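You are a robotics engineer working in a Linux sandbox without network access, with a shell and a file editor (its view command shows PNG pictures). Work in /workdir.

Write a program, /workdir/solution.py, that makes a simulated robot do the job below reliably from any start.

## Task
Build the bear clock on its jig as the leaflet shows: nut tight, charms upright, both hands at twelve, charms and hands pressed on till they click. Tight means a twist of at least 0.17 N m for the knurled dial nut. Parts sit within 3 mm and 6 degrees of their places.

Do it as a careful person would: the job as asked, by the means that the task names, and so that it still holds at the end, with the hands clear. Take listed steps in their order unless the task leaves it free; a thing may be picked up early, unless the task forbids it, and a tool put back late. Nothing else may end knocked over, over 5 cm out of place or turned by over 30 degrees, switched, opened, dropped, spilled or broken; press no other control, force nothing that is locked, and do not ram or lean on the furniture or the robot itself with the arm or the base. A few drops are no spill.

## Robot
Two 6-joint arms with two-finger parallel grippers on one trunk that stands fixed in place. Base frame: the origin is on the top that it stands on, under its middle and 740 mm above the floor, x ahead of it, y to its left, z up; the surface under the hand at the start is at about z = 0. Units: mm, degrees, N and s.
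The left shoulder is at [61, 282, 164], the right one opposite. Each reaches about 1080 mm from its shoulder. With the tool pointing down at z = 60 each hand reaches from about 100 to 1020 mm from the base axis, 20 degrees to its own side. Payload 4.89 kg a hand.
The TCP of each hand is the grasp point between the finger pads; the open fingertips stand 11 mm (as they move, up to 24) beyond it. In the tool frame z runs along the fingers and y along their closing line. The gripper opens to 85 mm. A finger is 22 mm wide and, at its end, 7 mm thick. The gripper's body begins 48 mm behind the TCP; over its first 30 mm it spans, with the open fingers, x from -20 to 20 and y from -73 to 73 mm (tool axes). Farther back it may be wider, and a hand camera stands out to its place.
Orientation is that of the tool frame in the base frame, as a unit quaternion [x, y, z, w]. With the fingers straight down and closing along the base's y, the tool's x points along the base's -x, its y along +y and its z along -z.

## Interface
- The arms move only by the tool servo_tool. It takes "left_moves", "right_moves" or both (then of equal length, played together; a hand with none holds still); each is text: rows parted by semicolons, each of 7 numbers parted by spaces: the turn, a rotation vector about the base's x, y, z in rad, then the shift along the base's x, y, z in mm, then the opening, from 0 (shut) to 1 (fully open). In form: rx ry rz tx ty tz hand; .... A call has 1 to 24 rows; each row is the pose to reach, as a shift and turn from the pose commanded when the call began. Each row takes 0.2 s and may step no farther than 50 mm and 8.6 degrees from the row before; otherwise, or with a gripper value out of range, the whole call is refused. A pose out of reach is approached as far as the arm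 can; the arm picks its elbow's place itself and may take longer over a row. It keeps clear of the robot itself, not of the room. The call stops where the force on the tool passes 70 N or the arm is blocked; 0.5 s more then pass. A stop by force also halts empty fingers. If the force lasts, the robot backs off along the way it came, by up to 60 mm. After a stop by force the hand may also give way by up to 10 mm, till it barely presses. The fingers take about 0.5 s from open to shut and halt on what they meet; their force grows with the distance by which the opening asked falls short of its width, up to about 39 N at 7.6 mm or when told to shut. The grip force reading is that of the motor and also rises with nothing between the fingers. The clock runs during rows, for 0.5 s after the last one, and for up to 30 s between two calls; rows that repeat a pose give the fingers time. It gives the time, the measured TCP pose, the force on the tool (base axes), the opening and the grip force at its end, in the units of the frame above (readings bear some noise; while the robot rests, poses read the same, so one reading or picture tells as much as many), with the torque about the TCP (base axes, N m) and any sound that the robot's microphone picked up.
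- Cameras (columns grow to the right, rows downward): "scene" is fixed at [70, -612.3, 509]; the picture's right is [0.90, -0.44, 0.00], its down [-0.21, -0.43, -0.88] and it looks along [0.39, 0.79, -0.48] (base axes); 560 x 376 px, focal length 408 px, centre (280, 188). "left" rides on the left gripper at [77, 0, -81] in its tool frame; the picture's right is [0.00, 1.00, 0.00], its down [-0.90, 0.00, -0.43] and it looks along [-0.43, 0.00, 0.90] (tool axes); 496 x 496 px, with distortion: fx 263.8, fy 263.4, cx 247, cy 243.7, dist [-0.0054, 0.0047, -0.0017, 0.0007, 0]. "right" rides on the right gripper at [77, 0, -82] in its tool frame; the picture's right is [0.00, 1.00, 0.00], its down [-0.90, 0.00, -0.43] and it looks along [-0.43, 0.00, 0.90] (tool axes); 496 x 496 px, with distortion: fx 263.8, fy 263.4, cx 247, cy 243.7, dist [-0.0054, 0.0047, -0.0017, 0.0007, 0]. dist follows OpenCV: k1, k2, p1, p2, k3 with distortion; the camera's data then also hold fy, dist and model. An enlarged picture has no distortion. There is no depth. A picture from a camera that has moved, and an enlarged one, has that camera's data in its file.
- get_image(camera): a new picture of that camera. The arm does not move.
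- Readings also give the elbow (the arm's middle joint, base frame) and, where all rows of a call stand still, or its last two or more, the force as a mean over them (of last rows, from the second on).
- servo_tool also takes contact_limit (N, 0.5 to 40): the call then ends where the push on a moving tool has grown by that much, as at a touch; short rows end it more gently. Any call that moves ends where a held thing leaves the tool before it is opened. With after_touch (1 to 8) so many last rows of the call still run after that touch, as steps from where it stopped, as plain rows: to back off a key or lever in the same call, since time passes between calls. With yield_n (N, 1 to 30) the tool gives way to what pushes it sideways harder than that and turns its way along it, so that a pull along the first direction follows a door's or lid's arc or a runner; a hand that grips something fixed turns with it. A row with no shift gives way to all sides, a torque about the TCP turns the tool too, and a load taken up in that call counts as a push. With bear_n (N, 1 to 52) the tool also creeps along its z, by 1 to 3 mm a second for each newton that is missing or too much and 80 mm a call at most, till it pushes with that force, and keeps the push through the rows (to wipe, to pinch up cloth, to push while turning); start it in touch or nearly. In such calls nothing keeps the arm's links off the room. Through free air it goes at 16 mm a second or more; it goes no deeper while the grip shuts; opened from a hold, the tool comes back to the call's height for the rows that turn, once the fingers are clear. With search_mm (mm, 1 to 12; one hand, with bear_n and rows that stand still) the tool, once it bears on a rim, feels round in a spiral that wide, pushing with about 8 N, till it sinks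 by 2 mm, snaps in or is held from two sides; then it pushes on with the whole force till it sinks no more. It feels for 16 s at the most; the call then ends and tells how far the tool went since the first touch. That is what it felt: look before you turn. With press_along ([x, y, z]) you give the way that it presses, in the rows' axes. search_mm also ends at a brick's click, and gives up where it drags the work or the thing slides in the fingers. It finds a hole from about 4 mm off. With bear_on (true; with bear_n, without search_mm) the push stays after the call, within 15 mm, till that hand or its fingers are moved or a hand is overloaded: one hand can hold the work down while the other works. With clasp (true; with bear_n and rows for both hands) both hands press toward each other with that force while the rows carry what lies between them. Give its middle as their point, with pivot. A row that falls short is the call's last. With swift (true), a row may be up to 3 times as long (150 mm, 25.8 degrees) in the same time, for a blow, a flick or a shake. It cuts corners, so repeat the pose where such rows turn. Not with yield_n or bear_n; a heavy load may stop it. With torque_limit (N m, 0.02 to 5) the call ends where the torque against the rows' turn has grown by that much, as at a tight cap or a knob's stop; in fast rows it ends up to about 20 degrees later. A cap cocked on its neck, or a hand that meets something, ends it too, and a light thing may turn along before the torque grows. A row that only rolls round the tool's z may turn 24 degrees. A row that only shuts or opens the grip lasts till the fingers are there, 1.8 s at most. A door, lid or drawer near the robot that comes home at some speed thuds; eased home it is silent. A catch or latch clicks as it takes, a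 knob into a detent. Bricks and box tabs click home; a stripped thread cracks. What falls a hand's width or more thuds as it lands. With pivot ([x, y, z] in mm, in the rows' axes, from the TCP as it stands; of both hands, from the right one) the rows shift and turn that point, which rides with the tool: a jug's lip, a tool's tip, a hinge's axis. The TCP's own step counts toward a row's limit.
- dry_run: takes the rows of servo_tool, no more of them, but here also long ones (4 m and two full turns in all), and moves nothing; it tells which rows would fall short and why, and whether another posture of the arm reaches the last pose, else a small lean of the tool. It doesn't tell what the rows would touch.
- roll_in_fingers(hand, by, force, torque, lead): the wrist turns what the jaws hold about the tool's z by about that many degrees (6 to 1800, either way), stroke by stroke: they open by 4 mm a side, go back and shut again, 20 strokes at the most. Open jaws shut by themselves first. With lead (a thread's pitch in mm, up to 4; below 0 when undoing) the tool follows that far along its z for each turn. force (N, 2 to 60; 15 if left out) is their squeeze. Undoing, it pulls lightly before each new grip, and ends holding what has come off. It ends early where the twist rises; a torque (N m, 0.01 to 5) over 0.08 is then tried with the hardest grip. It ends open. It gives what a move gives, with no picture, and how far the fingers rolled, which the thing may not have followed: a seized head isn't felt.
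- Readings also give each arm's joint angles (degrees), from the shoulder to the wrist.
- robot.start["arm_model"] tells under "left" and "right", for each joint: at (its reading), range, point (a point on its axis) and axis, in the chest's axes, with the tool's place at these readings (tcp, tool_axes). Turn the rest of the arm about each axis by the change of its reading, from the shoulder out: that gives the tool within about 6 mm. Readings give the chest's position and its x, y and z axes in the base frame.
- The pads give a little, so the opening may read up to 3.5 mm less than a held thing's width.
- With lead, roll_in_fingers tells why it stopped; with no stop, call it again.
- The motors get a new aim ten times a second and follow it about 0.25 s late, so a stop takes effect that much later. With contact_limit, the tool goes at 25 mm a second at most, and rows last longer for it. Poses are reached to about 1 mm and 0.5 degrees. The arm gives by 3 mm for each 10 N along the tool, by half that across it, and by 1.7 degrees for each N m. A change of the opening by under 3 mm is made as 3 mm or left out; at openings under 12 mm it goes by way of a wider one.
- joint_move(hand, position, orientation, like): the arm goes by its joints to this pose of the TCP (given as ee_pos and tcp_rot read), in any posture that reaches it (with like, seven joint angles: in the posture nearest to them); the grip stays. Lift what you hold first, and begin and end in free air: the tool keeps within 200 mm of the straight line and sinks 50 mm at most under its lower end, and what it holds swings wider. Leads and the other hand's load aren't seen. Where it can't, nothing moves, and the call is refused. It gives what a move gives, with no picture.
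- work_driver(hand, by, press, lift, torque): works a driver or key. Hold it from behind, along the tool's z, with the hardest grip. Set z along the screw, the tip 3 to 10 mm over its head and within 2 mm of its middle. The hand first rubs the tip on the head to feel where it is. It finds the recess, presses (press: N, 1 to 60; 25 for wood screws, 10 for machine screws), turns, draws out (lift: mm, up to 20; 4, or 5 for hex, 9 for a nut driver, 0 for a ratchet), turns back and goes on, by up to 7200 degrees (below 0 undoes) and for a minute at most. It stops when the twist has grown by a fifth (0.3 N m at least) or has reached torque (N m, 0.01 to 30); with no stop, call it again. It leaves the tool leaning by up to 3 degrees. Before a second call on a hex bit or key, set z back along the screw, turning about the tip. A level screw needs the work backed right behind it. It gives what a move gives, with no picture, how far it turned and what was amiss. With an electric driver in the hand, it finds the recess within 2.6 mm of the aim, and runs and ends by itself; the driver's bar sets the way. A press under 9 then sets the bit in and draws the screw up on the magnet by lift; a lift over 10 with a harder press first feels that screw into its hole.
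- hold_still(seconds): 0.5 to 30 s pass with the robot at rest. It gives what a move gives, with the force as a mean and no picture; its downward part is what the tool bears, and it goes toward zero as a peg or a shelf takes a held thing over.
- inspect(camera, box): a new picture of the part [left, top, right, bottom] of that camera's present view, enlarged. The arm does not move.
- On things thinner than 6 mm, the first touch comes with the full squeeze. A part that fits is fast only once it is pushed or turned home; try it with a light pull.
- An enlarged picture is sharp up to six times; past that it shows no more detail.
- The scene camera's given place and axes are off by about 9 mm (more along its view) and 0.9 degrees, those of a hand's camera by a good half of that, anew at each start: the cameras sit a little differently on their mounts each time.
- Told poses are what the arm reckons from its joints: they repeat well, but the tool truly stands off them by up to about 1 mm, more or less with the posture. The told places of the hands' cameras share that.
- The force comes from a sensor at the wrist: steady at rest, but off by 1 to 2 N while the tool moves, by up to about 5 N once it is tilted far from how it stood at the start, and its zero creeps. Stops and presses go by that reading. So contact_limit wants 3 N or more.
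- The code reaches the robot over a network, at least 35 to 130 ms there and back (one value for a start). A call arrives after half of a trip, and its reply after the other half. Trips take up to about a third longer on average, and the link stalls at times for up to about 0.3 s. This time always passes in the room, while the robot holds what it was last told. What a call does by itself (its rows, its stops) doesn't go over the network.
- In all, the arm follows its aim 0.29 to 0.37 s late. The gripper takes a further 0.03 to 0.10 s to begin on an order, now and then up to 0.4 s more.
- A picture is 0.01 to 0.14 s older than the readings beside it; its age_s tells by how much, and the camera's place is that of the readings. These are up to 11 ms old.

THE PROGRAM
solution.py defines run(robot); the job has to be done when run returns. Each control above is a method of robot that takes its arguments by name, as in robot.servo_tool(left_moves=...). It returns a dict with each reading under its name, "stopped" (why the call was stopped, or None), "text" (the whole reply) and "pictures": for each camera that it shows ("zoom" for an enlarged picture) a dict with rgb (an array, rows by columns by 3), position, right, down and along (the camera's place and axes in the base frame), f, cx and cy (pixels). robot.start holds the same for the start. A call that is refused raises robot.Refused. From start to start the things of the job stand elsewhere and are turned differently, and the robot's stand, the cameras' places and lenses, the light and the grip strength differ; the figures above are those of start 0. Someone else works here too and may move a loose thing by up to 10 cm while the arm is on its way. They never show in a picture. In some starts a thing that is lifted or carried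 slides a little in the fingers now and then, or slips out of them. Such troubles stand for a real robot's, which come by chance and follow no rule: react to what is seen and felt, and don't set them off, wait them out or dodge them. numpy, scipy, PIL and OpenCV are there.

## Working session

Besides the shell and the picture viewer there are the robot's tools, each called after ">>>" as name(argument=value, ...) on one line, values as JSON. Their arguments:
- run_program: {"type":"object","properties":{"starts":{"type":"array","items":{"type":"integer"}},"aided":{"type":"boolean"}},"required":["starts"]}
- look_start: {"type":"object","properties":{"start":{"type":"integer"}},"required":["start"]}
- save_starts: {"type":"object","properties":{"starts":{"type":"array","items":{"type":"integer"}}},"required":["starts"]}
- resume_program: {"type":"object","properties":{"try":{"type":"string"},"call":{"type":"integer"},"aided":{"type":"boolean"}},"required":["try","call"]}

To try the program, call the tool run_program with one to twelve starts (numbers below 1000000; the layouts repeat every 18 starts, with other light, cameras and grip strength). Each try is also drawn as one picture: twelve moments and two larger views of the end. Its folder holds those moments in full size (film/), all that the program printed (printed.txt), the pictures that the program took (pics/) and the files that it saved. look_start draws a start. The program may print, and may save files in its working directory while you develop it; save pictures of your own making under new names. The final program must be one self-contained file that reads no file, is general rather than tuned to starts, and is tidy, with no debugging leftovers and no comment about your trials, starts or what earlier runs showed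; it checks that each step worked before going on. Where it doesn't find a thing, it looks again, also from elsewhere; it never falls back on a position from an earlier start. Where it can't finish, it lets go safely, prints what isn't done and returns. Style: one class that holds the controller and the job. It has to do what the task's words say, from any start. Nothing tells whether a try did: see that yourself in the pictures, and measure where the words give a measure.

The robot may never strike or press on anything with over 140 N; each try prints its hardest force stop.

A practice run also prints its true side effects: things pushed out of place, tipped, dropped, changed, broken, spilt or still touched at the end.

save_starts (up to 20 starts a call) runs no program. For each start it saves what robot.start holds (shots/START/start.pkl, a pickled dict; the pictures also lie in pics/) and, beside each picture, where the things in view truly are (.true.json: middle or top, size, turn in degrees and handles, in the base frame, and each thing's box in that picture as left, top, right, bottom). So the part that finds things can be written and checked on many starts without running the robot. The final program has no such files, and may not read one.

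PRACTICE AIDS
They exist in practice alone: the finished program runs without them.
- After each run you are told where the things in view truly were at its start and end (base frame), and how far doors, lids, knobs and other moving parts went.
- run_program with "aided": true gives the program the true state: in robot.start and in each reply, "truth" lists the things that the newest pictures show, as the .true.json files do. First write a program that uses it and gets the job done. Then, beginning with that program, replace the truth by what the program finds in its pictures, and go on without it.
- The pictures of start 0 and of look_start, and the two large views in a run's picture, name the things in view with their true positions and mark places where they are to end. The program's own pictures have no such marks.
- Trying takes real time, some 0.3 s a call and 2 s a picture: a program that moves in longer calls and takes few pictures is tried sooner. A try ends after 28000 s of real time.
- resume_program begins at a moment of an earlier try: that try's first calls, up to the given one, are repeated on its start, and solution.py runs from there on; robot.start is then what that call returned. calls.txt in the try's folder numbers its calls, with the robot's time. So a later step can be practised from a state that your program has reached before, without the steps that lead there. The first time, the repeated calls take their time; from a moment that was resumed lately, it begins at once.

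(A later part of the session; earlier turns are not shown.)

```bash
cd /workdir && sed -n 1,530p solution.py
```

```text
"""Builds the bear clock: movement, dial, nut, twelve charms, hour hand, minute hand.

Lengths are in mm and angles in degrees. A pose is a 4 x 4 matrix in the base frame. In the
frame of every part, y points to twelve o'clock and z out of the face of the clock.
"""
from functools import partial
from itertools import product, takewhile
from types import SimpleNamespace as Record

import cv2
import numpy as np
from scipy.spatial.transform import Rotation


# ---------------------------------------------------------------------------- geometry

def shift(x=0.0, y=0.0, z=0.0):
    pose = np.eye(4)
    pose[:3, 3] = x, y, z
    return pose


def twist(change):
    """The pose for a shift (first three numbers) and a rotation vector (last three)."""
    pose = shift(*change[:3])
    pose[:3, :3] = cv2.Rodrigues(np.radians(np.array(change[3:6], float)))[0]
    return pose


def turn(axis, angle):
    return twist([0, 0, 0, *(angle * (axis == name) for name in "xyz")])


def planar(x, y, z, yaw):
    return shift(x, y, z) @ turn("z", yaw)


def inverse(pose):
    return np.linalg.inv(pose)


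def apply(pose, points):
    return np.asarray(points) @ pose[:3, :3].T + pose[:3, 3]


def apply_each(poses, points):
    return points @ poses[:, :3, :3].transpose(0, 2, 1) + poses[:, None, :3, 3]


def unit(vectors):
    return vectors / np.maximum(np.linalg.norm(vectors, axis=-1, keepdims=True), 1e-9)


def wrap(angle, period=360):
    return (angle + period / 2) % period - period / 2


def yaw_of(pose):
    return np.degrees(np.arctan2(pose[1, 0] - pose[0, 1], pose[0, 0] + pose[1, 1]))


def tilt_of(pose):
    return np.degrees(np.arccos(np.clip(pose[2, 2], -1, 1)))


def rotation_between(start, end):
    """The rotation vector (rad, base axes) that turns one pose into the other."""
    return Rotation.from_matrix(end[:3, :3] @ start[:3, :3].T).as_rotvec()


def apart(a, b):
    """Distance and angle between two poses."""
    return np.linalg.norm(a[:3, 3] - b[:3, 3]), np.degrees(np.linalg.norm(rotation_between(a, b)))


def between(start, end, share):
    pose = twist([0, 0, 0, *np.degrees(rotation_between(start, end)) * share]) @ start
    pose[:3, 3] = start[:3, 3] + (end[:3, 3] - start[:3, 3]) * share
    return pose


def line_between(start, end, step, angle):
    """Poses on the straight way to the end, no farther apart than the step and the angle."""
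    count = int(max(np.divide(apart(start, end), (step, angle)))) + 1
    return [between(start, end, (index + 1) / count) for index in range(count)]


def solid(pose, half_x, half_y, low, high, rounding=0.0):
    """An obstacle: a box whose upright edges may be rounded, as far as to a cylinder."""
    return Record(into=inverse(pose @ shift(z=(low + high) / 2)), rounding=rounding,
                  half=np.array([half_x - rounding, half_y - rounding, (high - low) / 2]))


def column(pose, radius, low, high):
    return solid(pose, radius, radius, low, high, radius)


def distance_to(body, points):
    """Signed distance of points from a solid."""
    x, y, z = np.moveaxis(np.abs(apply(body.into, points)) - body.half, -1, 0)
    side = np.hypot(np.maximum(x, 0), np.maximum(y, 0)) + np.minimum(np.maximum(x, y), 0) - body.rounding
    return np.hypot(np.maximum(side, 0), np.maximum(z, 0)) + np.minimum(np.maximum(side, z), 0)


# ---------------------------------------------------------------------------- the robot's build

SIDE = {"left": 1, "right": -1}
OTHER = {"left": "right", "right": "left"}
SHOULDER = {hand: np.array([60.0, 420.0 * side, 164.0]) for hand, side in SIDE.items()}
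UPPER_ARM, FOREARM, SIDE_STEP, WRIST, TOOL = 425.0, 392.0, 134.0, 100.0, 242.0
JOINT_LOW = np.array([-165, -90, 10, -60, 25, -170])
JOINT_HIGH = np.array([165, 108, 158, 265, 155, 170])
PARKED = np.array([90.0, -22, 57, 35, 90, 0])
DOWN = np.diag([-1.0, 1, -1, 1])
FULL_OPENING = 85.0
PICTURE = 496
ROWS = 22
SELF_MARGIN, PEDESTAL_MARGIN, HEEL_RADIUS, ARM_FLOOR = 22.0, 18.0, 60.0, 34.0
NO_LOAD = np.zeros((0, 4))
STANDOFF = 40.0
PLAY = 10.0
NUDGE = 50.0
RELAYED = 100
IMAGINED = ("clutter", "unexplored", "movement", "walls", "mast")


def fingertip(opening):
    """How far the fingertips stand beyond the TCP."""
    return np.interp(opening, [15, 30, 45, 60, 85], [24, 23.5, 21.7, 18.8, 11])


def joints_for(hand, poses):
    """The six joint angles for each tool pose, elbow up; NaN where there are none."""
    poses = np.reshape(poses, (-1, 4, 4))
    side, x, z = SIDE[hand], poses[:, :3, 0], poses[:, :3, 2]
    wrist = poses[:, :3, 3] - TOOL * z - SHOULDER[hand]
    with np.errstate(invalid="ignore", divide="ignore"):
        heading = np.arctan2(wrist[:, 1], wrist[:, 0]) + side * np.arcsin(SIDE_STEP / np.hypot(*wrist[:, :2].T))
        ahead = np.stack([np.cos(heading), np.sin(heading), 0 * heading], 1)
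        across = np.cross([0, 0, 1], ahead)
        link = unit(np.cross(z, across))
        out, up = ((wrist - WRIST * link) * ahead).sum(1), (wrist - WRIST * link)[:, 2]
        elbow = np.arccos((out ** 2 + up ** 2 - UPPER_ARM ** 2 - FOREARM ** 2) / (2 * UPPER_ARM * FOREARM))
        lift = np.arctan2(out, up) - np.arctan2(FOREARM * np.sin(elbow), UPPER_ARM + FOREARM * np.cos(elbow))
        joints = np.degrees(np.stack([
            -side * wrap(heading, 2 * np.pi), lift, elbow,
            lift + elbow + np.pi / 2 - np.arctan2((link * ahead).sum(1), link[:, 2]),
            np.pi / 2 + side * np.arcsin((z * across).sum(1)),
            side * np.arctan2((np.cross(link, x) * z).sum(1), -(link * x).sum(1))], 1))
    return joints


def arm_at(hand, joints):
    """The tool poses for rows of joint angles, and spheres that cover the arm's links."""
    q, side = np.radians(np.reshape(joints, (-1, 6))).T[:, :, None], SIDE[hand]
    ahead = np.hstack([np.cos(q[0]), -side * np.sin(q[0]), 0 * q[0]])
    across = np.cross([0, 0, 1], ahead)
    upper, fore, link = (np.sin(a) * ahead + np.cos(a) * np.array([0, 0, 1])
                         for a in (q[1], q[1] + q[2], q[1] + q[2] + np.pi / 2 - q[3]))
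    z = np.sin(q[4]) * np.cross(across, link) - side * np.cos(q[4]) * across
    x = -np.cos(q[5]) * link + side * np.sin(q[5]) * np.cross(z, link)
    axes = np.stack([-side * across, upper, fore, link, z], 1)
    tools = np.tile(np.eye(4), (len(z), 1, 1))
    tools[:, :3, :3] = np.stack([x, np.cross(z, x), z], 2)
    tools[:, :3, 3] = SHOULDER[hand] + np.array([SIDE_STEP, UPPER_ARM, FOREARM, WRIST, TOOL]) @ axes
    return tools, SHOULDER[hand] + LINKS[:, :5] @ axes


# Spheres on the links: steps sideways, along the upper arm, the forearm, the wrist link and the
# tool; then the radius, and the number of the link. The first is the heel of the upper arm, which
# passes over the bare dial but not over what is mounted on it.
LINKS = np.array(
    [[138, -28, 0, 0, 0, 30, 0]]
    + [[side, 0, 0, 0, 0, 63, 0] for side in (0, 40, 80, 120, 155)]
    + [[138, along, 0, 0, 0, 54, 0] for along in range(60, 400, 45)]
    + [[side, UPPER_ARM, 0, 0, 0, 62, 1] for side in (10, 55, 100, 145)]
    + [[7, UPPER_ARM, along, 0, 0, 46, 1] for along in range(70, 380, 40)]
    + [[side, UPPER_ARM, FOREARM, 0, 0, 46, 2] for side in (-10, 30, 70, 110)]
    + [[SIDE_STEP, UPPER_ARM, FOREARM, along, 0, 46, 2] for along in (-10, 30, 70)]
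    + [[SIDE_STEP, UPPER_ARM, FOREARM, WRIST, along, 45, 3] for along in (-15, 20, 55, 90, 120, 145)], float)


def gripper_spheres(opening):
    """Spheres (x, y, z, radius in the tool frame) that cover the gripper and its camera."""
    pad, tip = opening / 2, fingertip(opening)
    finger = [(x, pad + y, tip, 0) for x in (-11, -5.5, 0, 5.5, 11) for y in (0, 7.5)]
    finger += [(x, pad + 3.7, tip - z, 4.2) for x in (-7.3, 0, 7.3) for z in (5, 11, 17)]
    finger += [(x, pad + 7, tip - z, 7.5) for x in (-4.5, 4.5) for z in (25, 35)]
    linkage = ((pad + 15, tip - 50), (pad / 2 + 37, tip / 2 - 58), (52 + pad / 5, -78), (pad / 2 + 10, -52), (24, -75))
    finger += [(x, y, z, 15) for x in (-7, 7) for y, z in linkage]
    camera = [(84, -9, -96, 27), (84, 9, -96, 27), (52, 0, -118, 24)]
    return np.vstack([finger, np.array(finger) * [1, -1, 1, 1], camera])


WRIST_ON, TOOL_ON = np.searchsorted(LINKS[:, 6], (2, 3))
PEDESTALS = [column(shift(x, y), radius, 0, top) for x, y, _ in SHOULDER.values()
             for radius, top in ((77, 30), (66, 105))]
MAST = [column(np.eye(4), 48, 0, 85), solid(shift(-10), 94, 40, 75, 125, 20),
        column(shift(-8, 0, 105) @ turn("y", -13), 28, 0, 750),
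        column(shift(-8, 0, 105) @ turn("y", -13), 59, 150, 750), solid(shift(-180), 100, 90, 740, 1000)]
STANDING = np.array([(x, y, z, 76 - z / 8) for x, y, _ in SHOULDER.values() for z in (10, 50, 90)]
                    + [(0, 0, 20, 48), (0, 0, 60, 48)] + [(x, 0, 100, 40) for x in (-60, -20, 20, 55)]
                    + [(-8 - 0.23 * z, 0, 105 + z, 26) for z in range(30, 500, 30)])


def steps_between(hand, a, b, distance, angle):
    """Into how many steps a joint-space line is cut for none to pass the distance or the angle."""
    tools = arm_at(hand, np.linspace(a, b, 13))[0]
    shifts = np.linalg.norm(np.diff(tools[:, :3, 3], axis=0), axis=1)
    turns = np.degrees(Rotation.from_matrix(tools[1:, :3, :3] @ tools[:-1, :3, :3].transpose(0, 2, 1)).magnitude())
    return int(max(12 * shifts.max() / distance, 12 * turns.max() / angle, np.abs(a - b).max() / angle / 1.5)) + 1


# ---------------------------------------------------------------------------- the kit

def ring(radius, count=24, centre=(0, 0), first=0.0):
    angles = np.radians(first + np.arange(count) * 360 / count)
    return np.c_[np.cos(angles), np.sin(angles)] * radius + centre


def rectangle(half_x, half_y, centre=(0, 0)):
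    return np.array([[-half_x, -half_y], [half_x, -half_y], [half_x, half_y], [-half_x, half_y]], float) + centre


def mirrored(right_half):
    right_half = np.array(right_half, float)
    return np.vstack([right_half, right_half[-2:0:-1] * [-1, 1]])


def lifted(outline, height):
    return np.c_[outline, np.full(len(outline), height)]


def along(outline, height, count):
    """Evenly spaced points of a closed outline with its direction there: rows of six numbers."""
    closed = np.vstack([outline, outline[:1]])
    length = np.r_[0, np.cumsum(np.linalg.norm(np.diff(closed, axis=0), axis=1))]
    places = (np.arange(count) + 0.5) * length[-1] / count
    here, before, after = (np.column_stack([np.interp(places + step, length, values) for values in closed.T])
                           for step in (0, -0.2, 0.2))
    return np.c_[lifted(here, height), lifted(unit(after - before), 0)]


def circle(radius, height, count, centre=(0, 0)):
    return along(ring(radius, 96, centre), height, count)


def hour_mark(hour):
    """The place of a charm in the dial's frame."""
    return 86 * np.sin(np.radians(30 * hour)), 86 * np.cos(np.radians(30 * hour))


BOARD_TOP, RACK_TOP, NEST_FLOOR, POST_TOP, DIAL_TOP = 12.0, 15.0, 46.2, 61.2, 71.3
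POSTS = ring(99.3, 8, first=22.5)
EAR_POSES = [turn("z", bearing) @ shift(115.9, 0, -4.5) for bearing in (48.75, 131.25)]
EARS = np.array([ear[:2, 3] for ear in EAR_POSES])
EAR_WIDTH = 54.0
DIAL_POINTS = lifted(np.vstack([ring(104, 40), ring(60, 14), [[0, 0]], *(ring(22, 8, ear) for ear in EARS)]), -4.5)
DIAL_HOLES = np.array([(*hour_mark(hour), 5 - hour % 3) for hour in range(12)])
RACK_HOLES = np.array([(56 * (across - 1.5), 56 * (row - 1), 6 - row) for across in range(4) for row in range(3)])

JIG_EDGES = np.vstack([along(rectangle(112, 112), BOARD_TOP, 64), along(rectangle(36.4, 36.4), 52, 24)]
                      + [circle(3.8, 14.3, 8, corner) for corner in rectangle(98, 98)]
                      + [circle(6.5, POST_TOP, 8, post) for post in POSTS])
FULL_WALL_EDGES = np.array([[x, y, 52, 1, 0, 0] for x in range(-10, 11, 2) for y in (-28.8, -36.4)], float)
RACK_EDGES = np.vstack([along(rectangle(112, 84), RACK_TOP, 56)]
                       + [circle(r, RACK_TOP, 8, (x, y)) for x, y, r in RACK_HOLES])
BLOCK_EDGES = along(rectangle(50, 50), 60, 40)
HANGER_EDGES = np.array([row for row in along(rectangle(10.2, 11.7, (0, 37.7)), 4, 80) if row[1] > 30])
DIAL_RIM = np.vstack([[row for row in circle(108, 0, 90) if np.linalg.norm(EARS - row[:2], axis=1).min() > 30]]
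                     + [[row for row in circle(27, 0, 28, ear) if np.hypot(*row[:2]) > 112] for ear in EARS])
MUZZLE = ring(1, 12) * [22, 16] + [0, -43]
DIAL_EDGES = np.vstack(
    [DIAL_RIM] + [circle(r, 0, 12, (x, y)) for x, y, r in DIAL_HOLES]
    + [circle(13.5, 0, 16, (side * 80.2, 91.5)) for side in (1, -1)]
    + [circle(5.9, 0, 10, (side * 34.4, 22)) for side in (1, -1)])

# How things look from above: outlines painted in turn, 1 for their colour and -1 for its absence.
JIG_PLAN = [(rectangle(126, 126), -1), (rectangle(112, 112), 1), (rectangle(48, 48), 0), (rectangle(34, 34), -1)]
RACK_PLAN = [(rectangle(126, 98), -1), (rectangle(112, 84), 1)]
BLOCK_PLAN = [(rectangle(76, 76), -1), (rectangle(50, 50), 1)]
DIAL_PLAN = ([(ring(122, 48), -1)] + [(ring(41, 24, ear), -1) for ear in EARS] + [(ring(108, 48), 1)]
             + [(ring(27, 24, ear), 1) for ear in EARS] + [(ring(15, 24, ear * 1.05), -1) for ear in EARS]
             + [(MUZZLE, -1)])
LEAFLET_PLAN = [(rectangle(250, 18), -1), (rectangle(210, 9, (0, 9)), 1)]

# The same for a dial that leans, as groups of points: on both sides of its rim, and of its printed patches.
DIAL_SPOTS = ([(DIAL_RIM[::2, :3] + step * np.cross(DIAL_RIM[::2, 3:], [0, 0, 1]), sign)
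               for step, sign in ((-5, 1), (9, -1))]
              + [(lifted(np.vstack([*(ring(radius, 10, ear * 1.05) for ear in EARS),
                                    (MUZZLE + [0, 43]) * scale - [0, 43]]), 0), sign)
                 for radius, scale, sign in ((9, 0.8, -1), (18, 1.5, 1))])


# The small parts. layers: outlines with the heights between which they stand; length and area: the
# limits of what a picture shows of the part, from any side.
STAR = np.vstack([np.array([[0.87, 15.26], [0, 16.14], [-0.87, 15.26], [-4.63, 7.71], [-5.9, 6.78]])
                  @ turn("z", -72 * point)[:2, :2] for point in range(5)])
HEART = mirrored([[0, -12.62], [2.22, -11.76], [3.95, -10.14], [8.94, -5.19], [10.54, -3.48], [12.05, -1.67],
                  [13.29, 0.35], [14.14, 2.55], [14.51, 4.87], [14.37, 7.24], [13.17, 9.23], [11.5, 10.83],
                  [9.59, 12.06], [7.26, 12.11], [5.04, 11.47], [3.19, 10.19], [1.83, 8.26], [0, 6.74]]) - [0, 0.45]
BEAR = mirrored([[0, -13.2], [4.28, -13.42], [6.47, -13.28], [8.64, -12.72], [10.67, -11.83], [12.51, -10.63],
                 [14.07, -9.07], [15.09, -7.16], [15.73, -5.1], [16.04, -2.97], [15.83, -0.9], [15.15, 1.14],
                 [14.9, 3.3], [15.86, 5.2], [16.01, 7.3], [15.63, 9.35], [14.47, 11.03], [12.78, 11.84], [11.01, 12.11],
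                 [9.3, 11.53], [7.83, 10.09], [6.55, 8.22], [4.21, 8.38], [0, 8.92]]) + [0, 1.75]
BEAR_FACE = np.vstack([along(ring(1, 48) * [4.84, 3.85] + [0, -4.22], 17.25, 28)]
                      + [circle(1.67, 17.25, 12, (x, 9.32)) for x in (-11.54, 11.54)])
HOUR_BLADE = mirrored([[0, 6], [2.9, 6], [5.45, 35.9], [0, 49.6]])
MINUTE_BLADE = mirrored([[0, 6], [2.85, 6], [3.88, 55], [0, 68.2]])


# Where a part is taken on the pads: how far behind their tips, and how far aside of their middle.
BITES = ((5, 0), (3.2, 0), (1.5, 0), (3.5, 5), (3.5, -5), (2.2, 8.3), (2.2, -8.3))


def grips_on(outline, height, directions):
    """Ways to grip a part by an outline: the tool's pose on it, the width, the pitch and a cost.

    directions holds a cost for each direction in which the fingers may close.
    """
    grips = []
    for direction, cost in directions.items():
        points = along(outline, 0, 400)[:, :2] @ turn("z", direction)[:2, :2]
        across, depth = points[np.abs(points[:, 0]) <= 11].T
        near, far = across[depth < depth.min() + 0.6], across[depth > depth.max() - 0.6]
        skew = max(0.0, near.min() - far.max(), far.min() - near.max())
        cost += skew + 2.5 * (max(np.ptp(near), np.ptp(far)) < 8)
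        centred = turn("z", direction) @ shift(0, (depth.min() + depth.max()) / 2, height)
        for pitch, (bite, aside) in product(range(-130, 161, 10), BITES) if skew < 6 else ():
            pose = centred @ turn("y", pitch) @ DOWN @ shift(aside, 0, bite - fingertip(np.ptp(depth)))
            grips.append(Record(pose=pose, approach=pose, width=np.ptp(depth), pitch=pitch,
                                plain=aside == 0 and skew < 2, cost=cost + (5 - bite + abs(aside)) / 2))
    return grips


def face_grips(height):
    """Ways to grip a hub that lies on its side, by its two faces."""
    poses = [shift(z=height / 2) @ turn("z", direction) @ turn("x", side) @ DOWN @ shift(z=3.5 - fingertip(height))
             for direction, side in product(range(0, 360, 15), (90, -90))]
    return [Record(pose=pose, approach=pose, width=height, pitch=90, plain=False, cost=3.0) for pose in poses]


def askew(grip, roll):
    """The grip, approached with the pads off the part's plane by an angle: shutting them rights the part."""
    pads = shift(z=fingertip(grip.width) - 4)
    return Record(**{**vars(grip), "approach": grip.pose @ pads @ turn("x", roll) @ inverse(pads), "plain": False})


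def shape_of(layers, spacing=1.0):
    edges = []
    for outline, low, high in layers:
        count = int(np.linalg.norm(outline - np.roll(outline, 1, 0), axis=1).sum() / spacing)
        edges += [along(outline, low, count), along(outline, high, count)]
        edges += [[[x, y, z, 0, 0, 1] for x, y in outline] for z in np.arange(low + 0.7, high, 1.4 * spacing)]
    return Record(layers=layers, edges=np.vstack(edges))


def part_model(layers, length, area, directions=dict.fromkeys(range(0, 360, 6), 0), peg=0.0,
               period=360, front=(), details=(), hub=False):
    corners = np.vstack([lifted(outline, z) for outline, *heights in layers for z in heights])
    middle = np.array([0, 0, np.mean(layers[0][1:])])
    return Record(**vars(shape_of(layers, 1.6 if length[1] > 50 else 1.0)), length=length, area=area, period=period,
                  corners=corners, middle=middle, centre=(corners.min(0) + corners.max(0)) / 2,
                  hull=np.vstack([corners, lifted(ring(peg, 8), 0)]),
                  front=np.reshape(front, (-1, 6)), back=circle(peg, 0, 40)[:40 if peg else 0],
                  peg=shape_of([(ring(peg, 16), 0.4, 7.85)], 0.7) if peg else None,
                  details=[shape_of(layers, 0.7) for layers in details],
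                  grips=grips_on(layers[0][0], middle[2], directions) + face_grips(2 * middle[2]) * hub)


def rounded_square(half, radius):
    return np.vstack([ring(radius, 12, corner, 180 + 90 * index)[:4]
                      for index, corner in enumerate(rectangle(half - radius, half - radius))])


SPINDLE = [(ring(5, 16), 23.3, 33.7), (ring(3.1, 12), 33.7, 45.1), (ring(1.5, 8), 45.1, 53.2)]
ACROSS_BLADE = {side + aslant: abs(aslant) / 6 for side in (90, 270) for aslant in (0, -12, 12, -24, 24)}
HEART_SIDES = {direction: 1.5 * (direction % 45 > 0) for direction in (*range(0, 360, 6), *range(0, 360, 45))}
KINDS = {
    "movement": part_model([(rounded_square(28, 3), 2.9, 14.2), (rectangle(10.2, 11.7, (0, 37.7)), 3, 4), *SPINDLE],
                           (55, 115), (1500, 6500), {90: 0, 270: 0}, details=[SPINDLE]),
    "nut": part_model([(ring(12.35, 36), 0.6, 9.2)], (19, 36), (180, 800), dict.fromkeys(range(0, 360, 15), 0),
                      period=1, front=np.vstack([circle(5.29, 10, 40), circle(11.5, 10, 60)])),
    "bear": part_model([(BEAR, 7.85, 16.3)], (22, 48), (220, 1400), peg=4.8, front=BEAR_FACE),
    "heart": part_model([(HEART, 7.85, 16.3)], (20, 44), (200, 1200), HEART_SIDES, peg=3.8),
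    "star": part_model([(STAR, 7.85, 16.3)], (20, 44), (200, 1200), peg=2.8, period=72),
    "hour hand": part_model([(ring(7.97, 28), 0, 9), (HOUR_BLADE, 0.2, 2.7)], (38, 70), (250, 850), ACROSS_BLADE,
                            front=np.vstack([circle(3.05, 9, 20), circle(7.97, 9, 28)]), hub=True),
    "minute hand": part_model([(ring(7.96, 28), 0, 10.8), (MINUTE_BLADE, 0.2, 2.7)], (45, 92), (250, 950), ACROSS_BLADE,
                              front=circle(7.95, 10.8, 28), hub=True)}

# How far above its seat a part first meets what it goes on.
ENTRY = {"movement": 6.0, "nut": 22.5, "bear": 7.5, "heart": 7.5, "star": 7.5, "hour hand": 16.5, "minute hand": 8.0}
THREAD, NUT_TORQUE = 5.7, 0.25
NUT_FLIP, CHARM_FLIP = shift(z=9.8) @ turn("x", 180), shift(z=24.15) @ turn("y", 180)
CHARMS, POINTERS = ("bear", "heart", "star"), ("hour hand", "minute hand")
CLICKING = CHARMS + POINTERS

# A dial that swings in the grip: how steeply it hangs, and at last leans on the posts; its ear's way up from lying.
HANGING, LEANING = 64, 28
RAISING = [apply(turn("y", -angle), [224, 0, 0]) - [224, 0, 0] for angle in range(4, HANGING + 9, 4)]


def ear_grips():
    """Ways to grip the dial across an ear, the best first.

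    In a deep grip the rim rests on the edges of the fingers. A dial that lies flat allows only a
    shallow grip, in which it swings as on a hinge; drag is the share by which its far rim then
    follows the ear while that is raised.
    """
    return [Record(ear=ear, hinged=bite < 5, drag=drag, opening=70 if bite < 5 else 80,
                   pose=ear @ turn("y", pitch) @ shift(outward) @ turn("z", flip) @ DOWN
                   @ shift(z=bite - fingertip(EAR_WIDTH)))
            for pitch, outward, bite in ((25, 2.1, 13.5), (12, 0.1, 13.0), (0, -1.4, 12.0), (0, 3.6, 4.3))
            for drag in ((0, 0.4) if bite < 5 else (0,)) for flip in (0, 180) for ear in EAR_POSES]


def at_ear(grip, change):
    """A change that is given in the frame of the gripped ear, as one of the dial."""
    return grip.ear @ change @ inverse(grip.ear)


def swung(grip, angle):
    """The dial in the tool's frame, when it has swung down by an angle in the grip."""
    return inverse(grip.pose) @ at_ear(grip, turn("y", -angle))


def spheres_at(points, radius):
    return np.c_[points, np.full(len(points), radius)]


def laying_way(grip, seat, swing=HANGING):
    """Tool poses that bring the gripped dial to above its seat. One that hangs is leant on the far posts."""
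    steps = [shift(z=80)]
    if grip.hinged:
        steps = [shift(*apply(turn("y", -angle), [215.5 - angle / 3.65, 0, 4.5]) - [217.4, 0, 5.6])
                 for angle in np.linspace(swing, LEANING, 14)]
        steps = [shift(*apply(turn("y", -swing), [out, 0, 14])) @ steps[0] for out in (75, 0)] + steps
    return [seat @ at_ear(grip, step) @ grip.pose for step in steps]


def jig_solids(pose):
    return ([solid(pose, 112, 112, 0, BOARD_TOP), solid(pose, 40, 40, 0, NEST_FLOOR - 0.5)]
            + [solid(pose @ shift(x, y), 11.5, 11.5, 0, 52) for x, y in rectangle(25, 25)]
            + [column(pose @ shift(x, y), 7.5, 0, POST_TOP) for x, y in POSTS])


def dial_solids(pose):
    return [column(pose, 108, -9, 0)] + [column(pose @ shift(x, y), 27, -9, 0) for x, y in EARS]


def leaflet_solids(pose):
    """The leaning sheet and its stand, from the middle of the sheet's foot."""
    return [solid(pose @ turn("x", -27) @ shift(y=40), 215, 45, -20, 302), solid(pose @ shift(y=160), 215, 40, 0, 265)]


def walls(ahead, right, left):
    """Solids that fence the arms in."""
    return [solid(shift(ahead + 500), 500, 3000, 0, 2000), solid(shift(y=min(right, -800) - 500), 3000, 500, 0, 2000),
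            solid(shift(y=max(left, 800) + 500), 3000, 500, 0, 2000)]


def unexplored(right, left):
    """Room left for what may stand on a stretch of the bench: low things in front, leaflets behind."""
    return [solid(shift(1000 + start, (right + left) / 2), 1000, (left - right) / 2, 0, top)
            for start, top in ((-200, 85), (300, 160), (560, 275))]


# ---------------------------------------------------------------------------- pictures

def camera_pose(shown):
    left, _, right = np.linalg.svd(np.array([shown["right"], shown["down"], shown["along"]], float).T)
    pose = shift(*shown["position"])
    pose[:3, :3] = left @ right
    return pose


def project(picture, points, camera=None):
    camera = picture.camera if camera is None else camera
    seen = (np.asarray(points) - camera[:3, 3]) @ camera[:3, :3]
    return seen[..., :2] / np.maximum(seen[..., 2:], 1e-3) * picture.focal + picture.centre


def rays(picture, pixels):
    pixels = (np.asarray(pixels, float) - picture.centre) / picture.focal
    return unit(np.concatenate([pixels, np.ones_like(pixels[..., :1])], -1) @ picture.camera[:3, :3].T)


def on_plane(picture, pixels, height):
    lines, eye = rays(picture, pixels), picture.camera[:3, 3]
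    return eye + lines * (height - eye[2]) / np.minimum(lines[..., 2:], -1e-3)


def log_colours(rgb, blur=0.8):
    """Per pixel: log of red over green, log of green over blue, and log of the brightness."""
    smooth = cv2.GaussianBlur(np.asarray(rgb, np.float32), (0, 0), blur) + 4
    red, green, blue = np.moveaxis(np.log(smooth), 2, 0)
    return np.dstack([red - green, green - blue, np.log(smooth.mean(2))])


def table_tint(images):
    """The commonest wooden hue in the images: the table, against which colours are judged."""
    hues = np.vstack([log_colours(rgb)[::8, ::8, :2].reshape(-1, 2) for rgb in images])
    tint = np.array([0.25, 0.27])
    for radius in (0.2, 0.12, 0.08, 0.05, 0.05):
        near = np.linalg.norm(hues - tint, axis=1) < radius
        tint = hues[near].mean(0) if near.any() else tint
    return tint


def colours(rgb, tint):
    """Redness, yellowness and brightness, all zero on the bare table."""
    logs = log_colours(rgb) - np.r_[tint, 0].astype(np.float32)
    table = np.hypot(logs[..., 0], logs[..., 1]) < 0.08
    logs[..., 2] -= np.median(logs[..., 2][table]) if table.mean() > 0.03 else 4.8
    return logs


def ramp(values, zero, one):
    return np.clip((values - zero) / (one - zero), 0, 1)


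def sample(image, pixels, outside=0):
    pixels = np.asarray(pixels, np.float32)
    return cv2.remap(image, pixels.reshape(len(pixels), -1, 2), None, cv2.INTER_LINEAR,
                     borderValue=(outside,) * 4).reshape(pixels.shape[:-1] + image.shape[2:])


def paint(mask, pixels, value=1):
    cv2.fillPoly(mask, [np.round(np.clip(pixels, -4000, 4000) * 8).astype(np.int32)], value, shift=3)
```

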